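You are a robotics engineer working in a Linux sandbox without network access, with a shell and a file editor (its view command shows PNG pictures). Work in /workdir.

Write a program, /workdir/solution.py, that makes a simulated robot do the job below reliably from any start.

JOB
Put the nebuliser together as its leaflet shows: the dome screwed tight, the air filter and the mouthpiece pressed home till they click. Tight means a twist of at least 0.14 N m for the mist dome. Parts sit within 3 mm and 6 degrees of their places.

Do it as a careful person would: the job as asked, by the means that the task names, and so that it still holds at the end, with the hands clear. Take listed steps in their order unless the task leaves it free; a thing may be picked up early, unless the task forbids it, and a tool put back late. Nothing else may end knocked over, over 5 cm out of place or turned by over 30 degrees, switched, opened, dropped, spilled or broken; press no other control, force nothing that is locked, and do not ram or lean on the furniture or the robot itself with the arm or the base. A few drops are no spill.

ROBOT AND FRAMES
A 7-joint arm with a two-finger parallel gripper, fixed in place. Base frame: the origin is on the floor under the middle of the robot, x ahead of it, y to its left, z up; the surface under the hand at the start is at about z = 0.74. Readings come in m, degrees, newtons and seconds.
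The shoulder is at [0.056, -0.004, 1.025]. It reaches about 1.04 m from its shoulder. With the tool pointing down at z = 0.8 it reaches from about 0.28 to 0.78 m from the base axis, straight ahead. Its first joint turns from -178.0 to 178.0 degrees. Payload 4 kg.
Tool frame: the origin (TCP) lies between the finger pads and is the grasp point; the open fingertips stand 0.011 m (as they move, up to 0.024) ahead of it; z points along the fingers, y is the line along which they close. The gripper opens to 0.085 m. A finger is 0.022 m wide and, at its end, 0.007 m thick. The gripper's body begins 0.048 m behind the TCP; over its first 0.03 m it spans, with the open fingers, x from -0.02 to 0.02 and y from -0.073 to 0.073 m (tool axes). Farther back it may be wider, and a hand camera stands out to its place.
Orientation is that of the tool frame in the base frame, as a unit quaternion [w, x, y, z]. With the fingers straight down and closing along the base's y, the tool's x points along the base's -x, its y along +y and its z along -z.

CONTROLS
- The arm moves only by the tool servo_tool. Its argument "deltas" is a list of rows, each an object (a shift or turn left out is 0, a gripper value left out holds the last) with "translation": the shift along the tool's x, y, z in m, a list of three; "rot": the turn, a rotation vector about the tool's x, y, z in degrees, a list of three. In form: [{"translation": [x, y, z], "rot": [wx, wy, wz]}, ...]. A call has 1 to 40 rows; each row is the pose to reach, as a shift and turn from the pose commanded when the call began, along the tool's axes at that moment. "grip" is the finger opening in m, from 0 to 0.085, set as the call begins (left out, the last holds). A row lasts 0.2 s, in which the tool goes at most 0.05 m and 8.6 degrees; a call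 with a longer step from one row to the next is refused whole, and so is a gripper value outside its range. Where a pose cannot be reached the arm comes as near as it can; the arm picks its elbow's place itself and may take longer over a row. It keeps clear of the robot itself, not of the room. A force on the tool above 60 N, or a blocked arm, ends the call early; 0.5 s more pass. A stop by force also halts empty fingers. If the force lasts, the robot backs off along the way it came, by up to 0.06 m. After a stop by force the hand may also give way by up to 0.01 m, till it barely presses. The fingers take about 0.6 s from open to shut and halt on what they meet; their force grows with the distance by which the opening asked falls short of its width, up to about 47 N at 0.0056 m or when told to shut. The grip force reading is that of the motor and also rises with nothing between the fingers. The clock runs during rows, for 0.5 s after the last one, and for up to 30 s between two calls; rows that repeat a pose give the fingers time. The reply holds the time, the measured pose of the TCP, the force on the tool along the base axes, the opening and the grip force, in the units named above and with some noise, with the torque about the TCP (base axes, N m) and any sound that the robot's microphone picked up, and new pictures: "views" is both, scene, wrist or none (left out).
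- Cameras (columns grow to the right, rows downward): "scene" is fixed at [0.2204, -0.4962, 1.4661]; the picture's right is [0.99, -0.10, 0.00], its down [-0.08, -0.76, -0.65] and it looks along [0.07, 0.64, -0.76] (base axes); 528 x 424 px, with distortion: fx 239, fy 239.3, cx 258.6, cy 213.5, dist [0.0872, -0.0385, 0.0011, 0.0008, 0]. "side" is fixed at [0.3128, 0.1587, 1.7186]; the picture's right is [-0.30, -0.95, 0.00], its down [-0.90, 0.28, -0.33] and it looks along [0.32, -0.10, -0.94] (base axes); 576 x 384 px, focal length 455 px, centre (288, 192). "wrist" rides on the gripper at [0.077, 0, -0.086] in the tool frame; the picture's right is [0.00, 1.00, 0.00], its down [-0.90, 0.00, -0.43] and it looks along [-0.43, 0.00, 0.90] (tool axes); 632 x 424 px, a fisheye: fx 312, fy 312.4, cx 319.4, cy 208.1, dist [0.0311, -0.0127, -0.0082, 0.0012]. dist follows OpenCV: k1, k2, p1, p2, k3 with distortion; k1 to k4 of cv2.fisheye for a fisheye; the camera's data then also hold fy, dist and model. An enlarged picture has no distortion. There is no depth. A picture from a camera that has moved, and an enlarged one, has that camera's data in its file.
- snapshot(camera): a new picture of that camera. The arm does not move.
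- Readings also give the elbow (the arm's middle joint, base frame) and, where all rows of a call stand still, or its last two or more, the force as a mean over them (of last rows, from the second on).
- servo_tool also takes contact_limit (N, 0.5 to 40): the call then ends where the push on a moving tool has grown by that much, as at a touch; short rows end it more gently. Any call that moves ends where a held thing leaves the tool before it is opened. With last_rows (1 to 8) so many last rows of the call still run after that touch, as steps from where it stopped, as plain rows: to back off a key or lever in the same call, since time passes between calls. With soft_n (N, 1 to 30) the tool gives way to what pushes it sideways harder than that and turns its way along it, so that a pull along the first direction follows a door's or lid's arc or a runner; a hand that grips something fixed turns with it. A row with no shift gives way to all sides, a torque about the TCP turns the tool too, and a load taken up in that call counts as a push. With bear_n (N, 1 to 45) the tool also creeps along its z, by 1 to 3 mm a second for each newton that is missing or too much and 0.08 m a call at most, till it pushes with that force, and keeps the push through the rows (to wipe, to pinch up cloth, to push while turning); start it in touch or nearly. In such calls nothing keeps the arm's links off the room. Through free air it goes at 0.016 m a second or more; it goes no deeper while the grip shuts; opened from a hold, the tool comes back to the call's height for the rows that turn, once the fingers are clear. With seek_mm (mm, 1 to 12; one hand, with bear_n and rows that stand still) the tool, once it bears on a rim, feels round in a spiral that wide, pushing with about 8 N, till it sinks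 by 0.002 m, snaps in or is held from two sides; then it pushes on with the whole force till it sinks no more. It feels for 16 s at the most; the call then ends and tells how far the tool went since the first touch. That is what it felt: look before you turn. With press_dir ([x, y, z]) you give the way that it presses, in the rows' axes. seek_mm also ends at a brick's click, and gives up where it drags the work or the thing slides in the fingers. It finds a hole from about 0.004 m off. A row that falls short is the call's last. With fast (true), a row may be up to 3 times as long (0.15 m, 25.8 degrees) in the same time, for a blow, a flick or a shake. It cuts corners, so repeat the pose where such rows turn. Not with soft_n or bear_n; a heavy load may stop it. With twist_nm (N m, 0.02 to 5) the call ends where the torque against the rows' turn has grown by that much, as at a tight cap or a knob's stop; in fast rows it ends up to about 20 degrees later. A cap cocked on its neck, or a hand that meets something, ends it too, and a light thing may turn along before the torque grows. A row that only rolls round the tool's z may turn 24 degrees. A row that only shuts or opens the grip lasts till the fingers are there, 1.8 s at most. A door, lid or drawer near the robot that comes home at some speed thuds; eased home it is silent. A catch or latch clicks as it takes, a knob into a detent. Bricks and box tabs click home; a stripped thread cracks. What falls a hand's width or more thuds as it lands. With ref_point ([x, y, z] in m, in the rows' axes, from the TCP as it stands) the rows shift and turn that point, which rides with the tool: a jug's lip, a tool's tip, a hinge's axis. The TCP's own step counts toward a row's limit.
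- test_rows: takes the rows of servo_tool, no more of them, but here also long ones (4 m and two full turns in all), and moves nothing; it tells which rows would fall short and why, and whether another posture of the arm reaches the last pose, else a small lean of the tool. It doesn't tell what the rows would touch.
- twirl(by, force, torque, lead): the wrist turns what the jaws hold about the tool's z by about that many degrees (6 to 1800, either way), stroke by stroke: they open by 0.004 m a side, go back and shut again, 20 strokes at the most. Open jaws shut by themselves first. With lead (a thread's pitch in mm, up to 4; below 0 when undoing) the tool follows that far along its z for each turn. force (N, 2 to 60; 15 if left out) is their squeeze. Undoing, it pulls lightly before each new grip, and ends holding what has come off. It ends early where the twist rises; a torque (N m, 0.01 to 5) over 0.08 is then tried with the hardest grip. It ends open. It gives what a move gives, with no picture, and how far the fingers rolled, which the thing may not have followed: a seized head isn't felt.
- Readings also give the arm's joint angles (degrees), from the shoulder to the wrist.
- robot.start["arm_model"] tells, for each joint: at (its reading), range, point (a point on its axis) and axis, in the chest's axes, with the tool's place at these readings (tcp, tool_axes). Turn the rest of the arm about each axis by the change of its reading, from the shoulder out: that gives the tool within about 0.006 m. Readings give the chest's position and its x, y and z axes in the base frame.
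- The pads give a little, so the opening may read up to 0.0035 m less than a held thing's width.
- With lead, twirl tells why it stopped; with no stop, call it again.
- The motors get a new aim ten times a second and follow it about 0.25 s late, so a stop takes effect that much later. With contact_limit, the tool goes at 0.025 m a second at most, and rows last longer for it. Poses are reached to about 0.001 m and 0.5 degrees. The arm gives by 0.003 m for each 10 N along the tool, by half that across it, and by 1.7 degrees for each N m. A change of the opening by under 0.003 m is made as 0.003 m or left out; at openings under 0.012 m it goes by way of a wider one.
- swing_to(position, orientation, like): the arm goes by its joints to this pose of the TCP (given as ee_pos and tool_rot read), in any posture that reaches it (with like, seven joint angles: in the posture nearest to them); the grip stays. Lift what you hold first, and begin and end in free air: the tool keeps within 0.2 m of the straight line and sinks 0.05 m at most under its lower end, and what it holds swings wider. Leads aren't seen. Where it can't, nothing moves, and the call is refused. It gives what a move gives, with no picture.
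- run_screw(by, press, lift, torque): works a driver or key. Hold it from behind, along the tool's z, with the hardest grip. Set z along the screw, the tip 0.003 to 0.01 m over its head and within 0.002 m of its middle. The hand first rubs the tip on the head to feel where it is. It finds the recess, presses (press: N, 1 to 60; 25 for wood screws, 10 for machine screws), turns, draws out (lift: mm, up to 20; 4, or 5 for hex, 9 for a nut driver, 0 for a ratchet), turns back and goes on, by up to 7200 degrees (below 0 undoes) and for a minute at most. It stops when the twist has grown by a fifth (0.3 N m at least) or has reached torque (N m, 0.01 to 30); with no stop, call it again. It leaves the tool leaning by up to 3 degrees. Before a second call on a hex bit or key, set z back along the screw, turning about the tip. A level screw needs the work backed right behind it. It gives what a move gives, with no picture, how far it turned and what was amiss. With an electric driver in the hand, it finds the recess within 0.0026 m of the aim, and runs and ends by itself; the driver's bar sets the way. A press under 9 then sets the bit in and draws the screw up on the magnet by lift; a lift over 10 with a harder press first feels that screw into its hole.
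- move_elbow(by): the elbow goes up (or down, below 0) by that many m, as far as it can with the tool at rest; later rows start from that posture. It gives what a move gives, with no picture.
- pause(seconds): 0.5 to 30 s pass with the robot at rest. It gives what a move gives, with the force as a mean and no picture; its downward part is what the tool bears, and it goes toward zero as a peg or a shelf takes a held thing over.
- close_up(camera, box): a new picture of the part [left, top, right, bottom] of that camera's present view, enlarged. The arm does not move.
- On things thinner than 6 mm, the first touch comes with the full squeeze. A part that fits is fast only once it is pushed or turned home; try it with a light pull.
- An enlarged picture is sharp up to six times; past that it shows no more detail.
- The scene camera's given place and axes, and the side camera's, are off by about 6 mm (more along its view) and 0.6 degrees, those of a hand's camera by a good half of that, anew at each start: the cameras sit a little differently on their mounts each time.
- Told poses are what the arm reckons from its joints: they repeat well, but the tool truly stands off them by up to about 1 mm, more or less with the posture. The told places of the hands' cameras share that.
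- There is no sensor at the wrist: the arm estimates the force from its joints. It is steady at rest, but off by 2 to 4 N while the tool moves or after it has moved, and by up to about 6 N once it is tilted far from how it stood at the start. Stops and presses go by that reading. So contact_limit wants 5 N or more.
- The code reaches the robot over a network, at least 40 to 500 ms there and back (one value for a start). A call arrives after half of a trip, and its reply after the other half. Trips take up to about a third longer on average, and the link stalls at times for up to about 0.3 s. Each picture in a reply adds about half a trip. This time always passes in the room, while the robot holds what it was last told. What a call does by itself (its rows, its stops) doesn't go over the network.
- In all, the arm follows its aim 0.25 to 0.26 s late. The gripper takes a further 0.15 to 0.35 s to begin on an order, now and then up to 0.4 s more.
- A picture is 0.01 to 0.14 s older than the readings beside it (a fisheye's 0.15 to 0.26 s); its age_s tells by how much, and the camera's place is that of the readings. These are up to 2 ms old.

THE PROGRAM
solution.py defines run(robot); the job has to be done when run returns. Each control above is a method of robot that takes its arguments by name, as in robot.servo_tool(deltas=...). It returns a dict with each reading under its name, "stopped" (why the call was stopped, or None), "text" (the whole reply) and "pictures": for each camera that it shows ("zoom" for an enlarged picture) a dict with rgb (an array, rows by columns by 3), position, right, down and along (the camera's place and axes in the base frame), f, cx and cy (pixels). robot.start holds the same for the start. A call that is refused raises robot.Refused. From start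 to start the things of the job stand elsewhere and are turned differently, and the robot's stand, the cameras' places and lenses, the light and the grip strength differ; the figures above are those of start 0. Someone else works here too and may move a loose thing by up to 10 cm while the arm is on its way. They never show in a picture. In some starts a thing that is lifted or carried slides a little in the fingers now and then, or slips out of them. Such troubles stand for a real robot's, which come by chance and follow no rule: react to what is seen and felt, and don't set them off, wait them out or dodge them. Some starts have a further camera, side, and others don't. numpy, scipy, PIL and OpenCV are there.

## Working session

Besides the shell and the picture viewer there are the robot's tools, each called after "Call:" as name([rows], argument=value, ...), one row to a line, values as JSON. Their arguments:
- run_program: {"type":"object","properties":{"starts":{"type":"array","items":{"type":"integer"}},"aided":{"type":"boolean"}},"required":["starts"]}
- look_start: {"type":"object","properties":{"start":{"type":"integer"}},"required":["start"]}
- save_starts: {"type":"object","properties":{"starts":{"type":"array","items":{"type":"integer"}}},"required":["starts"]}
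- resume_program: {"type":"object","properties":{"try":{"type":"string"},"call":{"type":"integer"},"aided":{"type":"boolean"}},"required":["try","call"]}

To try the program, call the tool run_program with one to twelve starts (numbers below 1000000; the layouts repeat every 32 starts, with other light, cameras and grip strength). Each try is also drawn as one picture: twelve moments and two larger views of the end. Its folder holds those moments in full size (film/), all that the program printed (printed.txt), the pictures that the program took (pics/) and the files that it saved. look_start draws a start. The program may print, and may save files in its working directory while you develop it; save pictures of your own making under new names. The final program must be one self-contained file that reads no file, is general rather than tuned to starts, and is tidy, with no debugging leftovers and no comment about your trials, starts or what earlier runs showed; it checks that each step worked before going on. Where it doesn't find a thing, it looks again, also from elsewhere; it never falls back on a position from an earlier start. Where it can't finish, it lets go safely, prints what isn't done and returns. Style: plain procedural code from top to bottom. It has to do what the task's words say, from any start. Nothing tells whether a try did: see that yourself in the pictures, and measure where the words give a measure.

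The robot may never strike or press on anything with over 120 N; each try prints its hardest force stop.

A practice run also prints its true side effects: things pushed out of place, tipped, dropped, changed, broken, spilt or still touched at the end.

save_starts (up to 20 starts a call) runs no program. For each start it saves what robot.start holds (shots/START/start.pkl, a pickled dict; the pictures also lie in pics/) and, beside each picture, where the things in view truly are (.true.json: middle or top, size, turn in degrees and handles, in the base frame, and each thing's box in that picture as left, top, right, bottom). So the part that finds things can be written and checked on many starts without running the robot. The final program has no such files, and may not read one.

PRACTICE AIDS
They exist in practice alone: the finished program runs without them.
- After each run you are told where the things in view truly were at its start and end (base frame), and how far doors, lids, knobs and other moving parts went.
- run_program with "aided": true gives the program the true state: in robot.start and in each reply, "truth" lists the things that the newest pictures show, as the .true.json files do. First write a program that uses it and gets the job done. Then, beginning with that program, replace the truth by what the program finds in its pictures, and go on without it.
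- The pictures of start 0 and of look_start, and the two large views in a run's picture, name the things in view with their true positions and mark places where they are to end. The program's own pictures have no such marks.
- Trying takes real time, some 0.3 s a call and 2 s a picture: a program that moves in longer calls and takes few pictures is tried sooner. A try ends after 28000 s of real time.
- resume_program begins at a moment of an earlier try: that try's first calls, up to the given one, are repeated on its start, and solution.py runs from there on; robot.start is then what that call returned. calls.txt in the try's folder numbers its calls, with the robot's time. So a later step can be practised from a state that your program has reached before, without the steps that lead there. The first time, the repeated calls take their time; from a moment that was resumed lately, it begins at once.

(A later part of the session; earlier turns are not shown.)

```bash
cd /workdir; cat src/b_vision.py
```

```text
# ---------------------------------------------------------------- vision

MOUNT = shift((0.077, 0, -0.0857)) @ turn(Y * -25.5) @ turn(Z * 90)
HUES = {"b": (-0.48, 0.39), "g": (-0.45, -0.23), "y": (0.26, -0.85), "o": (0.24, -0.31), "w": (0, 0.01)}

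TABLE = 0.74

world = {}


def make_view(picture, tool_place, opening):
    """A close-up with its edge slopes and the pose of the tool when it was taken."""
    told = np.c_[picture["right"], picture["down"], picture["along"]]
    tool = shift(tool_place)
    tool[:3, :3] = Rotation.from_matrix(told @ MOUNT[:3, :3].T).as_matrix()
    return softened({"light": np.log(picture["rgb"].astype(np.float32) + 8), "tool": tool, "opening": opening,
                     "f": picture["f"], "centre": np.array([picture["cx"], picture["cy"]])}, 1)


def softened(view, blur):
    light = cv2.GaussianBlur(view["light"], (0, 0), blur)
    return dict(view, light=light, du=cv2.Sobel(light, -1, 1, 0, scale=blur / 8),
                dv=cv2.Sobel(light, -1, 0, 1, scale=blur / 8))


def camera(view):
    return view["tool"] @ world["mount"]


def project(view, points):
    seen = place(inverse(camera(view)), points)
    return seen[:, :2] / np.maximum(seen[:, 2:], 1e-3) * view["f"] + view["centre"]


def disc(size):
    return cv2.getStructuringElement(cv2.MORPH_ELLIPSE, (size, size))


def sample(image, pixels):
    pixels = pixels.astype(np.float32)
    return cv2.remap(image, pixels[..., 0], pixels[..., 1], cv2.INTER_LINEAR)


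def hidden(thing, points, eye):
    """Which points of a shape the shape itself hides from the eye (in its own frame)."""
    frames = inverse(thing["frames"])
    x, y, z = place(frames, points).T
    dx, dy, dz = (unit(eye - points) @ frames[:, :3, :3].transpose(0, 2, 1)).T
    r0, z0, r1, z1 = thing["cones"].T
    flare = (r1 - r0) / (z1 - z0 + 1e-6)
    radius, growth = r0 + flare * (z - z0), flare * dz
    a, b, c = dx * dx + dy * dy - growth ** 2, x * dx + y * dy - radius * growth, x * x + y * y - radius ** 2
    root = np.sqrt(np.maximum(b * b - a * c, 0))
    covered = np.zeros(len(points), bool)
    for distance in ((root - b) / a, (-root - b) / a):
        share = (z + distance * dz - z0) / (z1 - z0 + 1e-6)
        covered |= ((root > 0) & (distance > 1.5 * MM) & (share > 0) & (share < 1)).any(1)
    return covered


def behind(boxes, frame, points, eye):
    """Which points these boxes, given in a frame, hide from the eye."""
    start = place(inverse(frame), points)[:, None, None]
    passes = np.sort((boxes - start) / (place(inverse(frame), eye) - start + 1e-9), axis=2)
    return (np.maximum(passes[:, :, 0].max(2), 0) < passes[:, :, 1].min(2)).any(1)


def in_sight(view, thing, points):
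    """Which points of a thing are in the picture and not behind a finger or another thing."""
    pixels = project(view, points)
    shown = (pixels > 2).all(1) & (pixels < np.array(view["light"].shape[1::-1]) - 3).all(1)
    if "shape" in view:
        return shown
    eye = camera(view)[:3, 3]
    shown &= ~behind(finger_boxes(view["opening"] + 2 * MM), view["tool"], points, eye)
    for name, pose in world["poses"].items():
        other = SHAPES[name]
        if other is thing or name == "leaflet" or not (np.abs(points - pose[:3, 3]) < 0.2).all(1).any():
            continue
        if name == "nebuliser":
            shown &= ~behind(CASING, pose, points, eye)
        shown &= ~hidden(other, place(inverse(pose), points), place(inverse(pose), eye))
    return shown


def outline(thing, pose, eye):
    """Points and directions of the rims and silhouettes that show from the eye."""
    eye = place(inverse(pose), eye)
    points, tangents = [thing["edge"]], [thing["tangent"]]
    for frame, (r0, z0, r1, z1) in zip(thing["frames"], thing["cones"]):
        if z1 - z0 < MM:
            continue
        x, y, z = place(inverse(frame), eye)
        grazing = (r0 + (r1 - r0) * (z - z0) / (z1 - z0)) / np.hypot(x, y)
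        if abs(grazing) < 1:
            count = int((z1 - z0) / 1.5 / MM) + 1
            for around in np.arctan2(y, x) + np.arccos(grazing) * np.array([1, -1]):
                a, b = place(frame, np.array([r0, r1])[:, None] * (np.cos(around), np.sin(around), 0)
                             + np.outer([z0, z1], Z))
                points.append(a + np.outer((np.arange(count) + 0.5) / count, b - a))
                tangents.append(np.tile(unit(b - a), (count, 1)))
    points, tangents = np.concatenate(points), np.concatenate(tangents)
    shown = ~hidden(thing, points, eye)
    return place(pose, points[shown]), tangents[shown] @ pose[:3, :3].T


def painted(thing, pose, eye):
    """Some points of known colour that show from the eye, and their colour letters."""
    chosen = np.flatnonzero(thing["paint"] != "-")
    chosen = chosen[::len(chosen) // 100 + 1]
    chosen = chosen[~hidden(thing, thing["skin"][chosen], place(inverse(pose), eye))]
    return place(pose, thing["skin"][chosen]), thing["paint"][chosen]


def likeness(light, colour):
    """From 0 to 1, how near pixels are to a colour, with the table taken as grey."""
    light = light - world["grey"]
    hue = light[..., [0, 2]] - light[..., 1:2]
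    wanted = np.array(HUES[colour], np.float32)
    depth = np.clip(hue @ wanted / (wanted @ wanted), 0.75, 2)
    miss = ((hue - depth[..., None] * wanted) ** 2).sum(-1)
    return np.exp(-miss / 0.04) * np.clip((light.max(-1) + 1.3) / 0.5, 0, 1)


def edge_strength(view, pixels, normals):
    """The picture's slope across each normal, where it runs that way, at rows of pixels."""
    du, dv = sample(view["du"], pixels), sample(view["dv"], pixels)
    nu, nv = normals[:, :1, None], normals[:, 1:, None]
    across = np.linalg.norm(du * nu + dv * nv, axis=2)
    return across, across > 2.5 * np.linalg.norm(du * nv - dv * nu, axis=2)


def nearest_edges(view, points, tangents, reach):
    """For outline points: the direction that moves each across its edge in the picture,
    how far that way the best edge lies, and how clear that edge is."""
    lens = camera(view)
    pixels = project(view, points)
    normals = unit(project(view, points + 0.1 * MM * tangents) - pixels)[:, ::-1] * (1, -1)
    pixel = np.median(place(inverse(lens), points)[:, 2]) / view["f"]
    reach = max(reach / pixel, 1.5)
    steps = np.arange(-int(reach) - 1, int(reach) + 1.1, 0.5)
    slope, aligned = edge_strength(view, pixels[:, None] + normals[:, None] * steps[:, None], normals)
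    before, here, after = slope[:, :-2], slope[:, 1:-1], slope[:, 2:]
    clear = (here >= before) & (here > after) & aligned[:, 1:-1] & (here > 0.008)
    clear = clear * here / (here + 0.02)
    best = np.arange(len(points)), (clear * np.exp(-(steps[1:-1] / reach) ** 2)).argmax(1)
    fine = 0.25 * (before - after) / np.minimum(before - 2 * here + after, -1e-9)
    ways = np.c_[normals, -(normals * (pixels - view["centre"])).sum(1) / view["f"]] @ lens[:3, :3].T
    return ways, (steps[1:-1][best[1]] + np.clip(fine[best], -0.5, 0.5)) * pixel, clear[best]


def votes_for(view, thing, pose, moves):
    """How well the outline lies on the picture's edges after each of these shifts."""
    points, tangents = (values[::3] for values in outline(thing, pose, camera(view)[:3, 3]))
    normals = unit(project(view, points + 0.1 * MM * tangents) - project(view, points))[:, ::-1] * (1, -1)
    pixels = project(view, (points[:, None] + moves).reshape(-1, 3)).reshape(len(points), -1, 2)
    slope, aligned = edge_strength(view, pixels, normals)
    return (aligned * slope / (slope + 0.02)).mean(0)


def slide(view, thing, pose, reach):
    """The pose moved level to where its outline lies best."""
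    steps = np.linspace(-reach, reach, 31)
    moves = grid(steps, steps, [0])
    votes = votes_for(view, thing, pose, moves).reshape(31, 31)
    return shift(moves[cv2.GaussianBlur(votes, (0, 0), 1).argmax()]) @ pose


def fit(views, thing, pose, slack, reach=3 * MM, floor=None, axes=np.eye(3), prior=None):
    """Fit a shape's pose to views. slack says how far it may shift (mm) and turn (degrees)
    from the prior along the axes; with floor its lowest point stays at that height."""
    prior = pose if prior is None else prior
    stiffness = np.kron(np.eye(2), axes.T) / np.r_[np.multiply(slack[:3], MM), np.radians(slack[3:])][:, None]
    for reach in np.geomspace(reach, 0.5 * MM, 6):
        pivot = place(pose, thing["middle"])
        rows, gaps, weights = [np.zeros((0, 6))], [[]], [[]]
        for view in views:
            points, tangents = outline(view.get("shape", thing), pose, camera(view)[:3, 3])
            shown = in_sight(view, thing, points)
            if shown.any():
                ways, gap, clear = nearest_edges(view, points[shown], tangents[shown], reach)
                rows.append(np.c_[ways, np.cross(points[shown] - pivot, ways)])
                gaps.append(gap)
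                weights.append(clear)
        rows, gaps, weights = map(np.concatenate, (rows, gaps, weights))
        ties = stiffness
        strain = stiffness @ np.r_[place(prior, thing["middle"]) - pivot,
                                   np.radians(turn_of(prior @ inverse(pose)))]
        if floor is not None:
            hull = place(pose, thing["hull"])
            foot = hull[hull[:, 2] < hull[:, 2].min() + 0.5 * MM].mean(0)
            ties = np.r_[ties, [np.r_[Z, np.cross(foot - pivot, Z)] / (0.2 * MM)]]
            strain = np.r_[strain, (floor - hull[:, 2].min()) / (0.2 * MM)]
        step = np.zeros(6)
        for softness in (1, 0.5, 0.3, 0.3):
            trust = weights / (1 + ((gaps - rows @ step) / (softness * reach)) ** 2) / (0.6 * MM) ** 2
            step = np.linalg.solve((rows.T * trust) @ rows + ties.T @ ties,
                                   (rows.T * trust) @ gaps + ties.T @ strain)
        pose = shift(pivot + step[:3]) @ turn(np.degrees(step[3:])) @ shift(-pivot) @ pose
    return pose


def agreement(view, thing, pose):
    """From 0 to 1, how well a view shows the shape in this pose, in outline and in colour."""
    eye = camera(view)[:3, 3]
    points, tangents = outline(thing, pose, eye)
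    shown = in_sight(view, thing, points)
    if shown.sum() < 20:
        return 0.0
    _, _, clear = nearest_edges(view, points[shown], tangents[shown], 0.4 * MM)
    score = np.minimum(clear * 2, 1).sum() / max(shown.sum(), 0.5 * len(points))
    points, colours = painted(thing, pose, eye)
    shown = in_sight(view, thing, points)
    if shown.any():
        light = sample(view["light"], project(view, points[shown])[None])[0]
        alike = np.concatenate([likeness(light[colours[shown] == colour], colour) for colour in set(colours)])
        score *= min((alike.sum() + 3) / (len(alike) + 3) / 0.6, 1)
    return float(score)


def resting(thing, up, heading, spot, floor):
    """The pose with the shape's direction up pointing upward and its middle over the spot."""
    pose = turn(Z * heading) @ turn_onto(up, Z)
    middle = place(pose, thing["middle"])
    return shift((*(spot[:2] - middle[:2]), floor - place(pose, thing["hull"])[:, 2].min())) @ pose


def settle(views, thing, pose, floor, reach=3 * MM):
    """Fit a thing that rests at this height."""
    standing = abs(pose[2, 2]) > 0.9999
    lean = 1e-4 if standing else 4 if thing["round"] else 15
    return fit(views, thing, pose, (20, 20, 20, lean, lean, 30), reach, floor)


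def plan_view(view, centre, count, cell, height):
    """The view as it falls on a level square of count x count cells, and where it does."""
    steps = (np.arange(count) - count // 2) * cell
    points = grid(centre[0] + steps, centre[1] + steps, [height])
    pixels = project(view, points).reshape(count, count, 2)
    blur = 0.4 * np.linalg.norm(pixels[count // 2 + 1, count // 2] - pixels[count // 2, count // 2])
    light = sample(cv2.GaussianBlur(view["light"], (0, 0), max(blur, 0.1)), pixels)
    return light, pixels


def uncovered(view, names):
    """A mask of the pixels that neither the fingers nor these things cover."""
    mask = np.zeros(view["light"].shape[:2], np.uint8)
    mask[4:-4, 4:-4] = 1
    solids = [place(view["tool"], grid(*box.T)) for box in finger_boxes(view["opening"])]
    for name in names:
        points = place(world["poses"][name], SHAPES[name]["hull"][::7])
        solids.append(np.r_[points, points * (1, 1, 0) + Z * TABLE])
    for points in solids:
        cv2.fillConvexPoly(mask, cv2.convexHull(project(view, points).clip(-9999, 9999).astype(np.int32)), 0)
    return mask


def best_first(scored):
    return sorted(scored, key=lambda item: -item[0])


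def guesses(view, name, ups, centre, radius, floor, covered):
    """Rough poses of a thing that rests within radius of centre with one of these sides up."""
    thing = SHAPES[name]
    cell = max(2 * MM, thing["size"] / 40)
    margin = int(1.6 * thing["size"] / cell) + 2
    count = 2 * int(radius / cell) + 1
    height = floor + thing["middle"][2]
    light, pixels = plan_view(view, centre, 2 * (count + 2 * margin) - 1, cell / 2, height)
    free = sample(uncovered(view, covered).astype(np.float32), pixels)
    dx, dy = (cv2.Sobel(light, -1, *order, scale=1 / 8) for order in ((0, 1), (1, 0)))
    maps = {}
    for sector in range(8):
        c, s = np.cos(sector * np.pi / 8), np.sin(sector * np.pi / 8)
        slope = np.maximum(np.linalg.norm(dy * c - dx * s, axis=2) - 2 * np.linalg.norm(dx * c + dy * s, axis=2), 0)
        maps[sector] = cv2.dilate((free * slope / (slope + 0.03)).astype(np.float32), np.ones((3, 3)))
    clutter = cv2.blur(np.mean(list(maps.values()), 0), (5, 5))
    maps = {sector: strength - clutter for sector, strength in maps.items()}
    maps.update({colour: 0.5 * free * likeness(light, colour) for colour in set(thing["paint"]) - {"-"}})
    if "w" in maps:
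        maps["w"] *= np.minimum(cv2.morphologyEx(light.mean(2), cv2.MORPH_TOPHAT, disc(31)) / 0.15, 1)
    maps = {key: cv2.blur(value.astype(np.float32), (3, 3))[::2, ::2].copy() for key, value in maps.items()}

    eye = camera(view)[:3, 3]

    def flatten(points):
        flat = eye[:2] + (points[:, :2] - eye[:2]) * (eye[2] - height) / (eye[2] - points[:, 2:])
        return (flat - centre[:2]) / cell

    peaks = []
    for up in ups:
        step = 360 if thing["round"] and abs(up[2]) > 0.99 else min(15, int(0.7 / thing["size"]))
        tried = []
        for heading in range(0, 360, step):
            pose = resting(thing, up, heading, centre, floor)
            points, tangents = (values[::2] for values in outline(thing, pose, eye))
            along = flatten(points + MM * tangents) - flatten(points)
            sectors = np.round(np.arctan2(along[:, 1], along[:, 0]) * 8 / np.pi).astype(int) % 8
            votes = np.zeros((count, count), np.float32)
            for points, keys in ((points, sectors), painted(thing, pose, eye)):
                cells = np.round(flatten(points)).astype(int).clip(-margin, margin) + margin
                for (i, j), key in zip(cells, keys):
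                    votes += maps[key][i:i + count, j:j + count] / np.float32(len(keys))
            offset = (np.array(np.unravel_index(votes.argmax(), votes.shape)) - count // 2) * cell
            tried.append((votes.max(), shift((*offset, 0)) @ pose))
        peaks += best_first(tried)[:3]
    return [slide(view, thing, pose, 3 * cell) for _, pose in best_first(peaks)[:14]]


def aligned_on(view, thing, pose):
    """The view, shifted by the little that the arm may be off, to show a thing at this pose."""
    seen = fit([view], thing, pose, (0.4, 0.4, 0.4, 1e-4, 1e-4, 1e-4), 2.5 * MM)
    return dict(view, tool=pose @ inverse(seen) @ view["tool"])


def score(views, name, pose):
    thing = SHAPES[name]
    return np.mean([agreement(aligned_on(view, thing, pose) if len(views) > 1 else view, thing, pose)
                    for view in views])


def search(views, name, centre, radius, floor):
    """Look for a thing at rest on a floor within radius of centre. Gives (score, pose), best first."""
    thing = SHAPES[name]
    covered = [other for other in ("leaflet", "nebuliser") if other in world["poses"] and other != name]
    found = []
    for view in views:
        for pose in guesses(view, name, thing["rests"], centre, radius, floor, covered if floor == TABLE else []):
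            pose = settle(views, thing, pose, floor, 4 * MM)
            found.append((score(views, name, pose), pose))
    found = best_first(found)
    poses = [settle(views, thing, pose, floor) for _, pose in found[:3]]
    return best_first(found + [(score(views, name, pose), pose) for pose in poses])


def search_askew(views, name, centre, top):
    """Look near centre for a part that leans any way, at any height up to top."""
    thing = SHAPES[name]
    ups = [leaning(polar, heading) for polar in range(0, 181, 15 if thing["round"] else 30)
           for heading in ([0] if thing["round"] else span(0, 360, 30 / (np.sin(np.radians(polar)) + 0.01))[1:])]
    found = []
    for view, other in zip(views, views[::-1]):
        eye, soft = camera(view)[:3, 3], softened(other, 2)
        for floor in TABLE + np.arange(0, top - TABLE + 0.015, 0.03):
            spot = eye + (centre - eye) * (floor + thing["middle"][2] - eye[2]) / (centre[2] - eye[2])
            for pose in guesses(view, name, ups, spot, 0.04, floor, []):
                depths = np.outer(span(-20, 20, 1) * MM, unit(place(pose, thing["middle"]) - eye))
                pose = shift(depths[votes_for(soft, thing, pose, depths).argmax()]) @ pose
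                pose = fit(views, thing, pose, (10, 10, 10, 15, 15, 15), 4 * MM)
                found.append((score(views, name, pose), pose))
    poses = [fit(views, thing, pose, (10, 10, 10, 15, 15, 15)) for _, pose in best_first(found)[:4]]
    return best_first([(score(views, name, pose), pose) for pose in poses])


def search_leaflet(view):
    """The leaflet stands at the back of the table and faces the robot. Gives (score, pose)."""
    leaflet = SHAPES["leaflet"]
    soft = softened(view, 3)
    moves = grid(span(0.55, 1.0, 0.006), span(-0.25, 0.25, 0.006), [TABLE])
    peaks = []
    for heading in span(-120, -60, 2.5):
        pose = shift((0.8, 0, 0)) @ turn(Z * heading)
        votes = votes_for(soft, leaflet, shift(Z * TABLE) @ pose, moves - (0.8, 0, TABLE))
        peaks.append((votes.max(), shift(moves[votes.argmax()]) @ turn(Z * heading)))
    pose = settle([view], leaflet, max(peaks, key=lambda peak: peak[0])[1], TABLE, 8 * MM)
    return max(peak[0] for peak in peaks), pose


def map_table(views):
    """Map the cells in which some view shows bare table, and how far each is from the table's edge."""
    points = grid(*[corner + (np.arange(count) + 0.5) * CELL for corner, count in zip(MAP_CORNER, MAP_SIZE)],
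                  [TABLE])
    plain = np.zeros(MAP_SIZE, np.uint8)
    for view in views:
        soft = softened(view, 2)
        smooth = np.hypot(soft["du"], soft["dv"]).max(2) < 0.03
        bare = smooth & (likeness(soft["light"], "w") > 0.4) & (uncovered(view, []) > 0)
        plain |= sample(bare.astype(np.float32), project(view, points).reshape(*MAP_SIZE, 2)) > 0.9
    patches = cv2.connectedComponents(plain, connectivity=4)[1]
    areas = np.bincount(patches.ravel(), plain.ravel())
    plain &= areas[patches] > areas.max() / 5
    table = cv2.fillConvexPoly(0 * plain, cv2.convexHull(cv2.findNonZero(plain)), 1)
    world.update(plain=plain > 0, inland=cv2.distanceTransform(table, cv2.DIST_L2, 5) * CELL)


def calibrate(views):
    """Find where the hand camera truly sits, from close-ups of the finger pads."""
    world["mount"] = MOUNT
    views = [dict(view, tool=np.eye(4), shape=pad_edges(view["opening"])) for view in views]
    moves = grid(span(-7, 7, 0.5), span(-7, 7, 0.5), span(-12, 12, 1)) @ MOUNT[:3, :3].T * MM
    votes = sum(votes_for(view, view["shape"], np.eye(4), moves) for view in views)
    error = fit(views, views[0]["shape"], shift(moves[votes.argmax()]), (9, 9, 9, 0.25, 0.25, 0.25), MM)
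    world["mount"] = inverse(error) @ MOUNT
```

```bash
cd /workdir; cat src/c_plan.py
```

```text
# ---------------------------------------------------------------- planning

SHOULDER = np.array([0.057, 0, 1.025])
DOWN = np.diag([1.0, -1, -1, 1])
CELL = 2 * MM
MAP_CORNER = np.array([0.1, -0.8])
MAP_SIZE = (500, 750)
GAPS = (8 * MM, 4 * MM)


def end_to_end(degrees):
    """The hold across both ends of the mouthpiece, closing along this tangent of its bend."""
    frame = bend(degrees) @ turn(Y * 90) @ turn(Z * 90)
    hull = place(inverse(frame), SHAPES["mouthpiece"]["hull"])
    ends = hull[[hull[:, 1].argmin(), hull[:, 1].argmax()]]
    return frame @ shift(ends.mean(0)), -5, 5, np.ptp(ends[:, 1]) / MM, 180, 4 + abs(degrees - 23.5) / 10


# Where the pads may close: a frame, the stretch of its z axis and the width there (mm),
# the step of the turns round that axis, and a cost. Only a part's first hold bears a press.
HOLDS = {
    "air filter": [(np.eye(4), 14, 27, 27.2, 15, 0), (np.eye(4), 0, 14, 19.6, 15, 2)],
    "medicine cup": [(np.eye(4), 28, 40, 42, 15, 0)],
    "mist baffle": [(np.eye(4), 9, 27, 12.8, 15, 0), (np.eye(4), 7, 9, 44, 15, 3)],
    "mist dome": [(np.eye(4), 0, 51, 58.6, 15, 0), (np.eye(4), 65, 81, 19.2, 15, 2)],
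    "mouthpiece": [(np.eye(4), 0, 20, 25.8, 15, 0), (bend(47), 0, 24, 24.6, 15, 0.5),
                   *[end_to_end(23.5 + degrees) for degrees in (-14, -7, 0, 7, 14)]],
}
NECK = (turn(Z * 90), 20, 32, 23, 180, 0)


def solid(boxes, step):
    """Points on the faces of boxes."""
    faces = []
    for low, high in boxes:
        points = grid(*[span(a, b, step) for a, b in zip(low, high)])
        faces.append(points[(np.isclose(points, low) | np.isclose(points, high)).any(1)])
    return np.concatenate(faces)


BODY = np.concatenate([solid([[(-20, -70, -90), (20, 70, -48)], [(56, -21, -107), (98, 21, -65)],
                              [(30, -46, -175), (72, 46, -135)]], 14),
                       *[ring(41 if z > -135 else 47, z, 15) for z in span(-64, -360, 16)]]) * MM


def fingers(width, gap):
    """Points on the fingers as they close by gap a side onto a width."""
    boxes = finger_boxes(width)
    boxes[:4, 1, 1] += gap
    boxes[4:, 0, 1] -= gap
    return np.r_[solid(boxes[[0, 4]], 5.5 * MM), solid(np.delete(boxes, [0, 4], 0), 9 * MM)]


def cells(points):
    index = ((points[..., :2] - MAP_CORNER) / CELL).astype(int)
    return index[..., 0].clip(0, MAP_SIZE[0] - 1), index[..., 1].clip(0, MAP_SIZE[1] - 1)


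def map_heights(without=None):
    """Height maps of all known things, grown by margins (mm). Beyond the surveyed part of
    the table everything counts as tall."""
    heights = np.full(MAP_SIZE, TABLE + 0.27, np.float32)
    (x0, x1), (y0, y1) = cells(np.array([(0, -0.7), (1.04, 0.52)]))
    heights[x0:x1, y0:y1] = TABLE
    for name, pose in world["poses"].items():
        if name != without:
            points = place(pose, SHAPES[name]["hull"])
            np.maximum.at(heights, cells(points), points[:, 2])
    world["heights"] = {margin: cv2.dilate(heights, disc(margin + 1)) for margin in (2, 6, 12, 26)}


def clearance(tools, points, margin):
    """For each tool pose, the least height of its points over the map."""
    lowest = [np.zeros(0)]
    for start in range(0, len(tools), 200):
        placed = place(tools[start:start + 200], points)
        lowest.append((placed[..., 2] - world["heights"][margin][cells(placed)]).min(1))
    return np.concatenate(lowest)


def tightness(tools, width, back):
    """For open fingers going in to each pose from so far back: 0 with room to spare,
    1 with little room, 2 with none."""
    levels = np.full(len(tools), 2)
    chosen = np.arange(len(tools))
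    for level, finger_margin, body_margin in ((1, 2, 6), (0, 6, 12)):
        for points, margin, over in ((fingers(width, GAPS[level]), finger_margin, 1.5 * MM),
                                     (BODY, body_margin, body_margin * MM)):
            for share in (0, 0.5, 1):
                chosen = chosen[clearance(tools[chosen], points - Z * share * back, margin) > over]
        levels[chosen] = level
    return levels


def arm_at(tools):
    """Wrist and elbow for tool poses, with the elbow as high as it goes."""
    wrist = tools[..., :3, 3] - 0.3095 * tools[..., :3, 2]
    reach = wrist - SHOULDER
    length = np.linalg.norm(reach, axis=-1, keepdims=True)
    cosine = np.clip((0.3143 ** 2 + length ** 2 - 0.4208 ** 2) / (2 * 0.3143 * length), -1, 1)
    under = np.cross(unit(np.cross(Z, reach)), unit(reach))
    return wrist, wrist - 0.3143 * (unit(reach) * cosine + under * np.sqrt(1 - cosine ** 2))


def awkwardness(tools):
    """How near the arm comes to the ends of its joints; 10 and more is too near, or too low."""
    wrist, elbow = arm_at(tools)
    length, side = np.linalg.norm(wrist - SHOULDER, axis=-1), unit(np.cross(Z, wrist - SHOULDER))
    hinge, bent = np.cross(wrist - elbow, tools[..., :3, 2]), angle(wrist - elbow, tools[..., :3, 2])
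    strains = np.array([(length - 0.62) / 0.105, (0.36 - length) / 0.11, (bent - 85) / 27, (35 - bent) / 25,
                        (angle(hinge, side) - 60) / 70, (angle(hinge, -tools[..., :3, 1]) - 40) / 120,
                        (28 - angle(elbow - SHOULDER, Z)) / 29])
    forearm = np.array([wrist + share * (elbow - wrist) + aside * side
                        for share in (0.2, 0.35, 0.5) for aside in (-0.04, 0, 0.04)])
    low = (forearm[..., 2] < world["heights"][26][cells(forearm)] + 0.06).any(0)
    return (np.maximum(strains, 0) ** 2).sum(0) + 10 * (strains > 1).sum(0) + 10 * low


def tilt_of(tools):
    return angle(tools[..., :3, 2], -Z)


def load_of(name, grasp):
    return place(inverse(grasp), SHAPES[name]["hull"][::5])


def way_back(name, grasp, width):
    """How far back from a grasp the fingertips are clear of the whole part."""
    return max(fingertips(width) - load_of(name, grasp)[:, 2].min() + 20 * MM, 45 * MM)


def raised(tools, opening, load=np.zeros((0, 3))):
    """The tool poses, lifted so that the hand passes well over everything, and the load
    does even if it slides down."""
    tools = np.array(tools)
    lift = 22 * MM - clearance(tools, np.r_[BODY, solid(finger_boxes(opening), 20 * MM)], 26)
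    if len(load):
        lift = np.maximum(lift, 34 * MM - clearance(tools, load, 26))
    tools[:, 2, 3] += np.maximum(lift, 0)
    return tools


def route(start, end, opening, load=np.zeros((0, 3))):
    """Tool poses from start to end: straight up, over all that stands between, straight down."""
    ends = []
    for tool in (start, end):
        lean = turn_onto(-Z, tool[:3, 2])
        ends.append(np.r_[tool[:3, 3], turn_of(lean), turn_of(inverse(lean) @ tool @ DOWN)[2]])
    options = []
    for winding in (-360, 0, 360):
        change = ends[1] - ends[0] + np.eye(7)[6] * winding
        steps = max(np.linalg.norm(change[:3]) / 0.025, np.linalg.norm(change[3:]) / 6, 1)
        tools = np.array([shift(between[:3]) @ turn(between[3:6]) @ turn(Z * between[6]) @ DOWN
                          for between in ends[0] + np.outer(span(0, 1, 1 / steps), change)])
        options.append((-awkwardness(tools).max() - steps / 20, tools))
    tools = raised(best_first(options)[0][1], opening, load)
    heights = tools[:, 2, 3]
    tools[:, 2, 3] = np.minimum(np.maximum.accumulate(heights), np.maximum.accumulate(heights[::-1])[::-1])
    return np.array([start, tools[0], *tools, tools[-1], end])


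def grasps(name, pose, aim, hold):
    """The ways of taking a part by one hold that suit both its pose and the aim, as (cost, grasp)."""
    frame, low, high, width, spin_step, hold_cost = hold
    tip = fingertips(width * MM)
    corners = np.concatenate([grid(*box.T) for box in finger_boxes(width * MM + 2 * GAPS[0])])
    corners += Z * (tip - corners[:, 2].max())
    spots = grid(span(-20, 20, 2), [0], span(-36, 16, 1.5)) * MM + Z * tip
    stretch = np.outer(span(low, high, 1) - (low + high) / 2, Z) * MM
    middle = frame @ shift(Z * MM * (low + high) / 2)
    spins = np.array([middle @ turn(Z * spin) for spin in range(0, 360, spin_step)])
    found = []
    for lean, centred in [(lean, centred) for lean in range(-180, 180, 5) for centred in spins @ turn(Y * lean) @ DOWN]:
        ends = np.array([pose, aim["poses"][0]]) @ centred
        tilts = tilt_of(ends)
        if tilts[0] > 70 or tilts[1] > aim["steepest"] or abs(ends[0, 2, 1]) > 0.5 or awkwardness(ends[0]) > 10:
            continue
        line = place(DOWN @ turn(Y * -lean), stretch) + spots[:, None] - Z * tip
        on_pad = (np.abs(line[..., 0]) < 9.6 * MM) & (np.abs(line[..., 2] + 18.5 * MM) < 17 * MM)
        cover = on_pad.sum(1) / min(len(stretch), 22)
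        off_centre = (line[..., 0] * on_pad).sum(1) / np.maximum(on_pad.sum(1), 1) / (8 * MM)
        costs = (hold_cost + 3 * np.maximum(1 - cover, 0) + off_centre ** 2 + ((tilts / 55) ** 2).sum()
                 + 8 * ends[0, 2, 1] ** 2 + ((spots[:, 2] - tip + 14 * MM) / (40 * MM)) ** 2)
        hull = place(inverse(centred), SHAPES[name]["hull"][::2])
        fits = (cover > 0.35) & (hull[:, 2].min() + spots[:, 2] > -44 * MM)
        for end, floor in zip(ends, (TABLE, aim["floor"])):
            fits &= place(end, corners)[:, 2].min() - spots @ end[2, :3] > floor + 2 * MM
        chosen = np.flatnonzero(fits)
        x, _, z = (hull[np.abs(hull[:, 1]) > (width / 2 + 0.4) * MM, None] + spots[chosen]).T
        struck = (np.abs(x) < 13 * MM) & (z < tip + 1.5 * MM) | (np.abs(x) < 22 * MM) & (z < tip - 38 * MM)
        chosen = chosen[~struck.any(1)]
        chosen = chosen[np.argsort(costs[chosen])]
        _, firsts = np.unique(spots[chosen] // (4 * MM), axis=0, return_index=True)
        found += [(costs[index], centred @ shift(-spots[index])) for index in chosen[np.sort(firsts)[:5]]]
    return sorted(found, key=lambda option: option[0])[:1200]


def placings(name, aim, options, width):
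    """For (cost, grasp) options, the best pairs with the aim's poses, as (cost, grasp, pose, gap)."""
    tools = aim["poses"] @ np.array([grasp for _, grasp in options])[:, None]
    strain = awkwardness(tools) + awkwardness(shift(Z * 0.05) @ tools)
    costs = np.array([cost for cost, _ in options])[:, None] + aim["costs"] + strain / 2
    order = np.argsort(costs, axis=None)
    order = order[strain.flat[order] < 10][:2000]
    back = max(way_back(name, grasp, width) for _, grasp in options)
    found = []
    for start in range(0, len(order), 200):
        rows, columns = np.unravel_index(order[start:start + 200], costs.shape)
        for row, column, level in zip(rows, columns, tightness(tools[rows, columns], width, back)):
            if level < 2:
                found.append((costs[row, column] + level, options[row][1], aim["poses"][column], GAPS[level]))
        if len(found) > 100:
            break
    return sorted(found, key=lambda item: item[0])


def moves(name, pose, aim):
    """Ways to bring a part from its pose to the aim, best first, as (cost, pose, grasp, width, end pose).
    A round part that stands can be laid down toward any side."""
    laid_down = SHAPES[name]["round"] and abs(pose[2, 2]) > 0.95 > abs(aim["poses"][0, 2, 2])
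    found = []
    for pose in [pose @ turn(Z * spin) for spin in range(0, 360, 20 if laid_down else 360)]:
        for hold in aim["holds"]:
            width = hold[3] * MM
            options = grasps(name, pose, aim, hold)
            if not options:
                continue
            tools = pose @ np.array([grasp for _, grasp in options])
            back = max(way_back(name, grasp, width) for _, grasp in options)
            strain = awkwardness(tools) + awkwardness(tools @ shift(-Z * back))
            levels = np.full(len(tools), 2)
            levels[strain < 10] = tightness(tools[strain < 10], width, back)
            options = [(cost + effort / 2 + 1.5 * level, grasp)
                       for (cost, grasp), effort, level in zip(options, strain, levels) if level < 2]
            if options:
                options = sorted(options, key=lambda option: option[0])[:150]
                found += [(cost, pose, grasp, width, end)
                          for cost, grasp, end, _ in placings(name, aim, options, width)]
    return sorted(found, key=lambda item: item[0])


def exposure(start, ends):
    """The lengths of straight carries, weighted by how easily a fall would end over the table's edge."""
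    way = cells(start[:2] + (ends - start[:2])[:, None] * span(0, 1, 0.07)[:, None])
    drop = world["heights"][26][way] - TABLE + 0.06
    return (0.05 + np.exp(-world["inland"][way] / drop).mean(1)) * np.linalg.norm(ends - start[:2], axis=1)


def alike(name, pose, other):
    axes = [2] if SHAPES[name]["round"] else [0, 2]
    return (np.linalg.norm(middle_of(name, pose) - middle_of(name, other)) < 0.05
            and angle(pose[:3, axes].T, other[:3, axes].T).max() < 50)


def table_aim(name, up):
    """The aim of putting a part on a bare place of the table with this side up, on its way to its seat."""
    thing = SHAPES[name]
    bare = (world["plain"] & (world["heights"][2] < TABLE + MM)).astype(np.uint8)
    room = cv2.distanceTransform(bare, cv2.DIST_L2, 5) * CELL
    spots = grid(span(0.35, 0.75, 0.01), span(-0.4, 0.4, 0.01))
    needed = np.linalg.norm(place(resting(thing, up, 0, Z, TABLE), thing["hull"])[:, :2], axis=1).max() + 0.012
    spots = spots[(room[cells(spots)] > needed) & (np.abs(np.linalg.norm(spots, axis=1) - 0.59) < 0.14)]
    start = middle_of(name, world["poses"][name]) if name in world["poses"] else world["tool"][:3, 3]
    drawbacks = (40 * np.maximum(needed + 0.05 - room[cells(spots)], 0)
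                 + 25 * (exposure(start, spots) + exposure(seat_of(name)[:3, 3], spots)))
    poses, costs, taken = [], [], np.zeros((0, 2))
    for drawback, spot in sorted(zip(drawbacks, spots), key=lambda item: item[0]):
        if len(taken) == 10 or (np.linalg.norm(taken - spot, axis=1) < 0.06).any():
            continue
        taken = np.r_[taken, [spot]]
        for heading in range(0, 360, 15):
            pose = resting(thing, up, heading, spot, TABLE)
            # The next grasp is easiest if a part lies across the arm's reach, or stands as on its seat.
            radial = abs(pose[:2, 2] @ unit(spot))
            turned = 0 if thing["round"] else pose[2, 2] * angle(pose[:3, 0], seat_of(name)[:3, 0])
            stuck = sum(alike(name, pose, other) for other in world["dead ends"])
            poses.append(pose)
            costs.append(drawback + 8 * radial ** 2 + max(turned, 0) / 90 + 6 * stuck)
    return {"poses": np.array(poses), "costs": np.array(costs), "holds": HOLDS[name], "floor": TABLE,
            "steepest": 75, "home": False}


def viewpoints(spot, taken):
    """Tool poses from which to look closely at a spot, best first, apart from the views taken."""
    sight = leaning(-13)
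    tools, sights, costs = [], [], []
    for heading, lean, roll, distance in grid(range(0, 360, 45), (0, 15, 30, 45), (-70, 0, 70), (0.24, 0.32)):
        tool = (turn_onto(X, spot * (1, 1, 0)) @ turn(Z * heading) @ turn(Y * lean)
                @ turn(Z * (roll - heading)) @ DOWN)
        sights.append(tool[:3, :3] @ sight)
        tools.append(shift(spot - place(tool, MOUNT[:3, 3] + distance * sight)) @ tool)
        costs.append(distance * 10 + (angle(sights[-1], -Z) / 30) ** 2 + abs(roll) / 200)
    tools, sights = np.array(tools), np.array(sights)
    rays = spot - sights[:, None] * span(0.04, 0.2, 0.01)[:, None]
    costs += awkwardness(tools) + 3 * (rays[..., 2] < world["heights"][12][cells(rays)]).any(1)
    costs += 20 * (raised(tools, 0.085)[:, 2, 3] > tools[:, 2, 3])
    for view in taken:
        costs += np.maximum(30 - angle(sights, spot - camera(view)[:3, 3]), 0) / 4
    return tools[np.argsort(costs)[:12]]
```

```bash
cd /workdir; cat src/d_arm.py
```

```text
# ---------------------------------------------------------------- the arm

HOME = shift((0.43, 0, 1.08)) @ turn(Y * -20) @ DOWN
HOME_JOINTS = [0, 0, 0, 100, 0, 60, 0]


def note(reply):
    """Keep what a reply tells about the arm."""
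    tool = shift(reply["ee_pos"])
    tool[:3, :3] = Rotation.from_quat(np.roll(reply["tool_rot"], -1)).as_matrix()
    world.update(tool=tool, opening=reply["width"], elbow=reply["elbow"], joints=reply["joint angles"])
    if "left the tool" in (reply.get("stopped") or ""):
        world["slipped"] = True
    if "snap" in reply.get("text", ""):
        world["fast"] = True
    return reply


def rows_to(tools):
    steps = inverse(world["tool"]) @ np.array(tools)
    return [{"translation": step[:3, 3].tolist(), "rot": turn_of(step).tolist()} for step in steps]


def between(start, end, step):
    """Poses on the straight way from start to end, the end included."""
    move, twist = end[:3, 3] - start[:3, 3], turn_of(inverse(start) @ end)
    count = int(max(np.linalg.norm(move) / step, np.linalg.norm(twist) / 7)) + 1
    return [shift(move * share) @ start @ turn(twist * share) for share in np.arange(1, count + 1) / count]


def follow(robot, path, step=0.035, **options):
    """Move through the poses of a path and come to rest. Tells why it stopped short, if it did."""
    tools = [tool for start, end in zip([world["tool"], *path], path) for tool in between(start, end, step)]
    while tools:
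        count = 16 if len(tools) > 19 else 19
        batch, tools = tools[:count], tools[count:]
        batch += [] if tools else batch[-1:] * 3
        batch = between(world["tool"], batch[0], 0.045)[:-1] + batch
        reply = note(robot.servo_tool(deltas=rows_to(batch), **options))
        if reply["stopped"]:
            return reply["stopped"]
    return None


def in_reach(robot, path):
    picked = np.linspace(0, len(path) - 1, min(len(path), 40)).round().astype(int)
    return "would fall short" not in robot.test_rows(deltas=rows_to(np.array(path)[picked]))


def distance_to(tool):
    return np.linalg.norm(tool[:3, 3] - world["tool"][:3, 3])


def mend_posture(robot):
    """Start afresh if the elbow has wandered to the side or behind the shoulder."""
    if world["joints"][1] < -12 or abs(world["joints"][2]) > 75:
        swing_home(robot)


def travel(robot, end, load=np.zeros((0, 3))):
    """Go to a pose by way of free air, keeping the elbow up. True if the tool got there."""
    mend_posture(robot)
    if not in_reach(robot, route(world["tool"], end, world["opening"], load)):
        swing_home(robot)
    path = route(world["tool"], end, world["opening"], load)
    for leg in np.array_split(path[1:-1], len(path) // 16 + 1):
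        if follow(robot, leg):
            return False
        sag = arm_at(world["tool"])[1][2] - world["elbow"][2]
        if sag > 0.06:
            note(robot.move_elbow(by=min(sag - 0.01, 0.3)))
    if distance_to(end) > 2 * MM:
        follow(robot, [end], 0.01, contact_limit=12)
    return distance_to(end) < 6 * MM


def creep(robot, end, limit, slow=14 * MM):
    """Go straight to a pose, slowly over the last stretch, unless the tool touches something first."""
    near = shift((world["tool"] - end)[:3, 3] * slow / max(distance_to(end), slow)) @ end
    return follow(robot, between(world["tool"], near, 5 * MM) + between(near, end, 1.5 * MM), contact_limit=limit)


def set_fingers(robot, opening):
    note(robot.servo_tool(deltas=[{}], grip=float(np.clip(opening, 0, 0.085))))
    note(robot.servo_tool(deltas=[{}, {}]))
    world["slipped"] = False


def swing_home(robot):
    """Rise, then take the posture that all plans start from."""
    above = world["tool"].copy()
    above[2, 3] = max(above[2, 3], 1.12)
    follow(robot, [above])
    orientation = np.roll(Rotation.from_matrix(HOME[:3, :3]).as_quat(), 1)
    note(robot.swing_to(position=HOME[:3, 3].tolist(), orientation=orientation.tolist(), like=HOME_JOINTS))


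def close_up(robot, box):
    picture = robot.close_up(camera="wrist", box=[int(edge) for edge in box])["pictures"]["zoom"]
    view = make_view(picture, world["tool"][:3, 3], world["opening"])
    world["tool"] = view["tool"]
    return view


def look_at(robot, spot, radius):
    """A close-up that shows everything within radius of a spot."""
    lens = world["lens"]
    seen = place(inverse(world["tool"] @ world["mount"]), spot)
    pixel = (lens["cx"], lens["cy"]) + lens["f"] * np.radians(angle(seen, Z)) * unit(seen[:2])
    half = np.clip(lens["f"] * radius / np.linalg.norm(seen), 53, 180)
    pixel = np.clip(pixel, half, np.array(lens["rgb"].shape[1::-1]) - half)
    return close_up(robot, [*(pixel - half), *(pixel + half)])


# ---------------------------------------------------------------- finding things

SURVEYS = [[(x, y, 20) for x, y in ((0.43, 0), (0.43, -0.28), (0.63, -0.28), (0.63, 0), (0.63, 0.28), (0.43, 0.28))],
           [(x, y, 12) for x, y in ((0.48, 0.13), (0.45, 0.38), (0.62, 0.36), (0.68, 0.13), (0.68, -0.13),
                                    (0.62, -0.36), (0.45, -0.38), (0.48, -0.13))]]


def overhead(x, y, tilt, height=1.08):
    return shift((x, y, height)) @ turn(Y * -tilt) @ DOWN


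def middle_of(name, pose):
    return place(pose, SHAPES[name]["middle"])


def on_nebuliser(name, pose):
    return name in PARTS and "nebuliser" in world["poses"] and middle_of(name, pose)[2] > TABLE + 0.06


def set_pose(name, pose):
    """Record where a thing is; what lies on the nebuliser goes along with it."""
    poses = world["poses"]
    if SHAPES[name]["round"] and abs(pose[2, 2]) < 0.99:
        up = pose[2, :3]
        pose = pose @ turn(Z * np.degrees(np.arctan2(up[1], up[0])))
    if name == "nebuliser":
        poses.update({part: pose @ inverse(poses[name]) @ poses[part]
                      for part in poses if on_nebuliser(part, poses[part])})
    poses[name] = pose


def get_ready(robot):
    """Calibrate the hand camera on the fingers and find the leaflet, which stands in the way."""
    world.update(poses={}, fitted=[], held=None, mount=MOUNT, lens=robot.start["pictures"]["wrist"])
    note(robot.start)
    swing_home(robot)
    follow(robot, [overhead(0.43, 0, 57)], grip=0.085)
    back_of_table = close_up(robot, [150, 0, 490, 340])
    follow(robot, [HOME, overhead(0.66, 0.15, 38, 1.06)])
    pads = [close_up(robot, [130, 220, 260, 390]), close_up(robot, [380, 220, 510, 390])]
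    set_fingers(robot, 0.04)
    calibrate(pads + [close_up(robot, [220, 180, 420, 380])])
    set_fingers(robot, 0.085)
    set_pose("leaflet", search_leaflet(back_of_table)[1])


def survey(robot, stations):
    """Pictures of the whole table from above."""
    swing_home(robot)
    views = []
    for station in stations:
        follow(robot, [overhead(*station)])
        views.append(close_up(robot, [195, 0, 445, 250]))
    light = np.concatenate([view["light"][::8, ::8].reshape(-1, 3) for view in views])
    world["grey"] = np.median(light[light[:, 1] > np.median(light[:, 1])], 0)
    map_table(views)
    return views


def sightings(views, name):
    """The likeliest few places of a thing in survey views, as (score, pose), best first."""
    found = []
    for view in views:
        lens = camera(view)
        ray = lens[:3, :3] @ np.r_[(np.array(view["light"].shape[1::-1]) / 2 - view["centre"]) / view["f"], 1]
        found += search([view], name, lens[:3, 3] + ray * (TABLE - lens[2, 3]) / ray[2], 0.2, TABLE)
        if name != "nebuliser" and "nebuliser" in world["poses"] and "surveyed" in world:
            found += search([view], name, world["poses"]["nebuliser"][:3, 3], 0.1, TABLE + 0.07)
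    apart = []
    for rating, pose in best_first(found):
        if all(np.linalg.norm(middle_of(name, pose) - middle_of(name, other)) > 0.04 for _, other in apart):
            apart.append((rating, pose))
    return [(rating, pose) for rating, pose in apart[:3] if rating > 0.3]


def floor_under(name, pose):
    """The height of the table or of the nebuliser's top if the thing rests there, else None."""
    lowest = place(pose, SHAPES[name]["hull"])[:, 2].min()
    return next((floor for floor in (TABLE, TABLE + 0.07) if abs(lowest - floor) < 3 * MM), None)


def register(views):
    """Correct the nebuliser's pose from views of it. Gives those that show it where it
    should be, each shifted so that it agrees with the corrected pose."""
    thing, before = SHAPES["nebuliser"], world["poses"]["nebuliser"]
    fits = [(view, fit([view], thing, before, (3, 3, 1.5, 0.2, 0.2, 3), 5 * MM)) for view in views]
    fits = [(view, seen) for view, seen in fits if agreement(view, thing, seen) > 0.3]
    if fits:
        mean = np.mean([seen for _, seen in fits], 0)
        heading = np.degrees(np.arctan2(mean[1, 0], mean[0, 0]))
        set_pose("nebuliser", shift((*mean[:2, 3], TABLE)) @ turn(Z * heading))
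    return [dict(view, tool=world["poses"]["nebuliser"] @ inverse(seen) @ view["tool"]) for view, seen in fits]


def view_twice(robot, spot, radius):
    """Close-ups of a spot from two sides."""
    load = load_of(*world["held"][:2]) if world["held"] else np.zeros((0, 3))
    views = []
    map_heights()
    for _ in range(2):
        mend_posture(robot)
        for tool in viewpoints(spot, views):
            if in_reach(robot, route(world["tool"], tool, world["opening"], load)) and travel(robot, tool, load):
                views.append(look_at(robot, spot, radius))
                break
    return views


def inspect(robot, name, pose):
    """Look closely where a thing should be, and record its pose if it is there."""
    thing, spot = SHAPES[name], middle_of(name, pose)
    views = view_twice(robot, spot + Z * 0.03 * (name == "nebuliser"), thing["size"] + 0.03)
    if on_nebuliser(name, pose):
        views = register(views)
    if not views:
        return False
    found = search(views, name, spot, 0.04, floor_under(name, pose) or TABLE)
    if name in PARTS:
        for guess in [pose, seat_of(name)] if on_nebuliser(name, pose) else [pose]:
            guess = fit(views, thing, guess, (5, 5, 5, 10, 10, 10), 4 * MM)
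            found.append((score(views, name, guess) - 0.05, guess))
        if best_first(found)[0][0] < 0.7:
            map_heights(name)
            askew = search_askew(views, name, spot, world["heights"][26][cells(spot)])
            found += [(rating - 0.05, guess) for rating, guess in askew]
    rating, pose = best_first(found)[0]
    if rating > 0.52:
        set_pose(name, pose)
    return rating > 0.52


def find_all(robot, stations):
    """Survey the table for all loose things; doubtful sightings get a closer look."""
    views = survey(robot, stations)
    names = [name for name in SHAPES if name not in ["leaflet", *world["fitted"]]
             and not (world["held"] and name == world["held"][0])]
    doubtful = {}
    for name in names:
        found = sightings(views, name)
        if found and (found[0][0] >= 0.7 or name not in world["poses"]):
            set_pose(name, found[0][1])
        if found and found[0][0] < 0.7:
            doubtful[name] = found
    world["surveyed"] = True
    for name, found in doubtful.items():
        any(inspect(robot, name, pose) for _, pose in found)


def locate(robot, name):
    """Look where a thing was last seen, then over the whole table, then so from elsewhere."""
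    for stations in SURVEYS + [None]:
        if name in world["poses"] and inspect(robot, name, world["poses"][name]):
            return True
        if stations:
            find_all(robot, stations)
    return False
```

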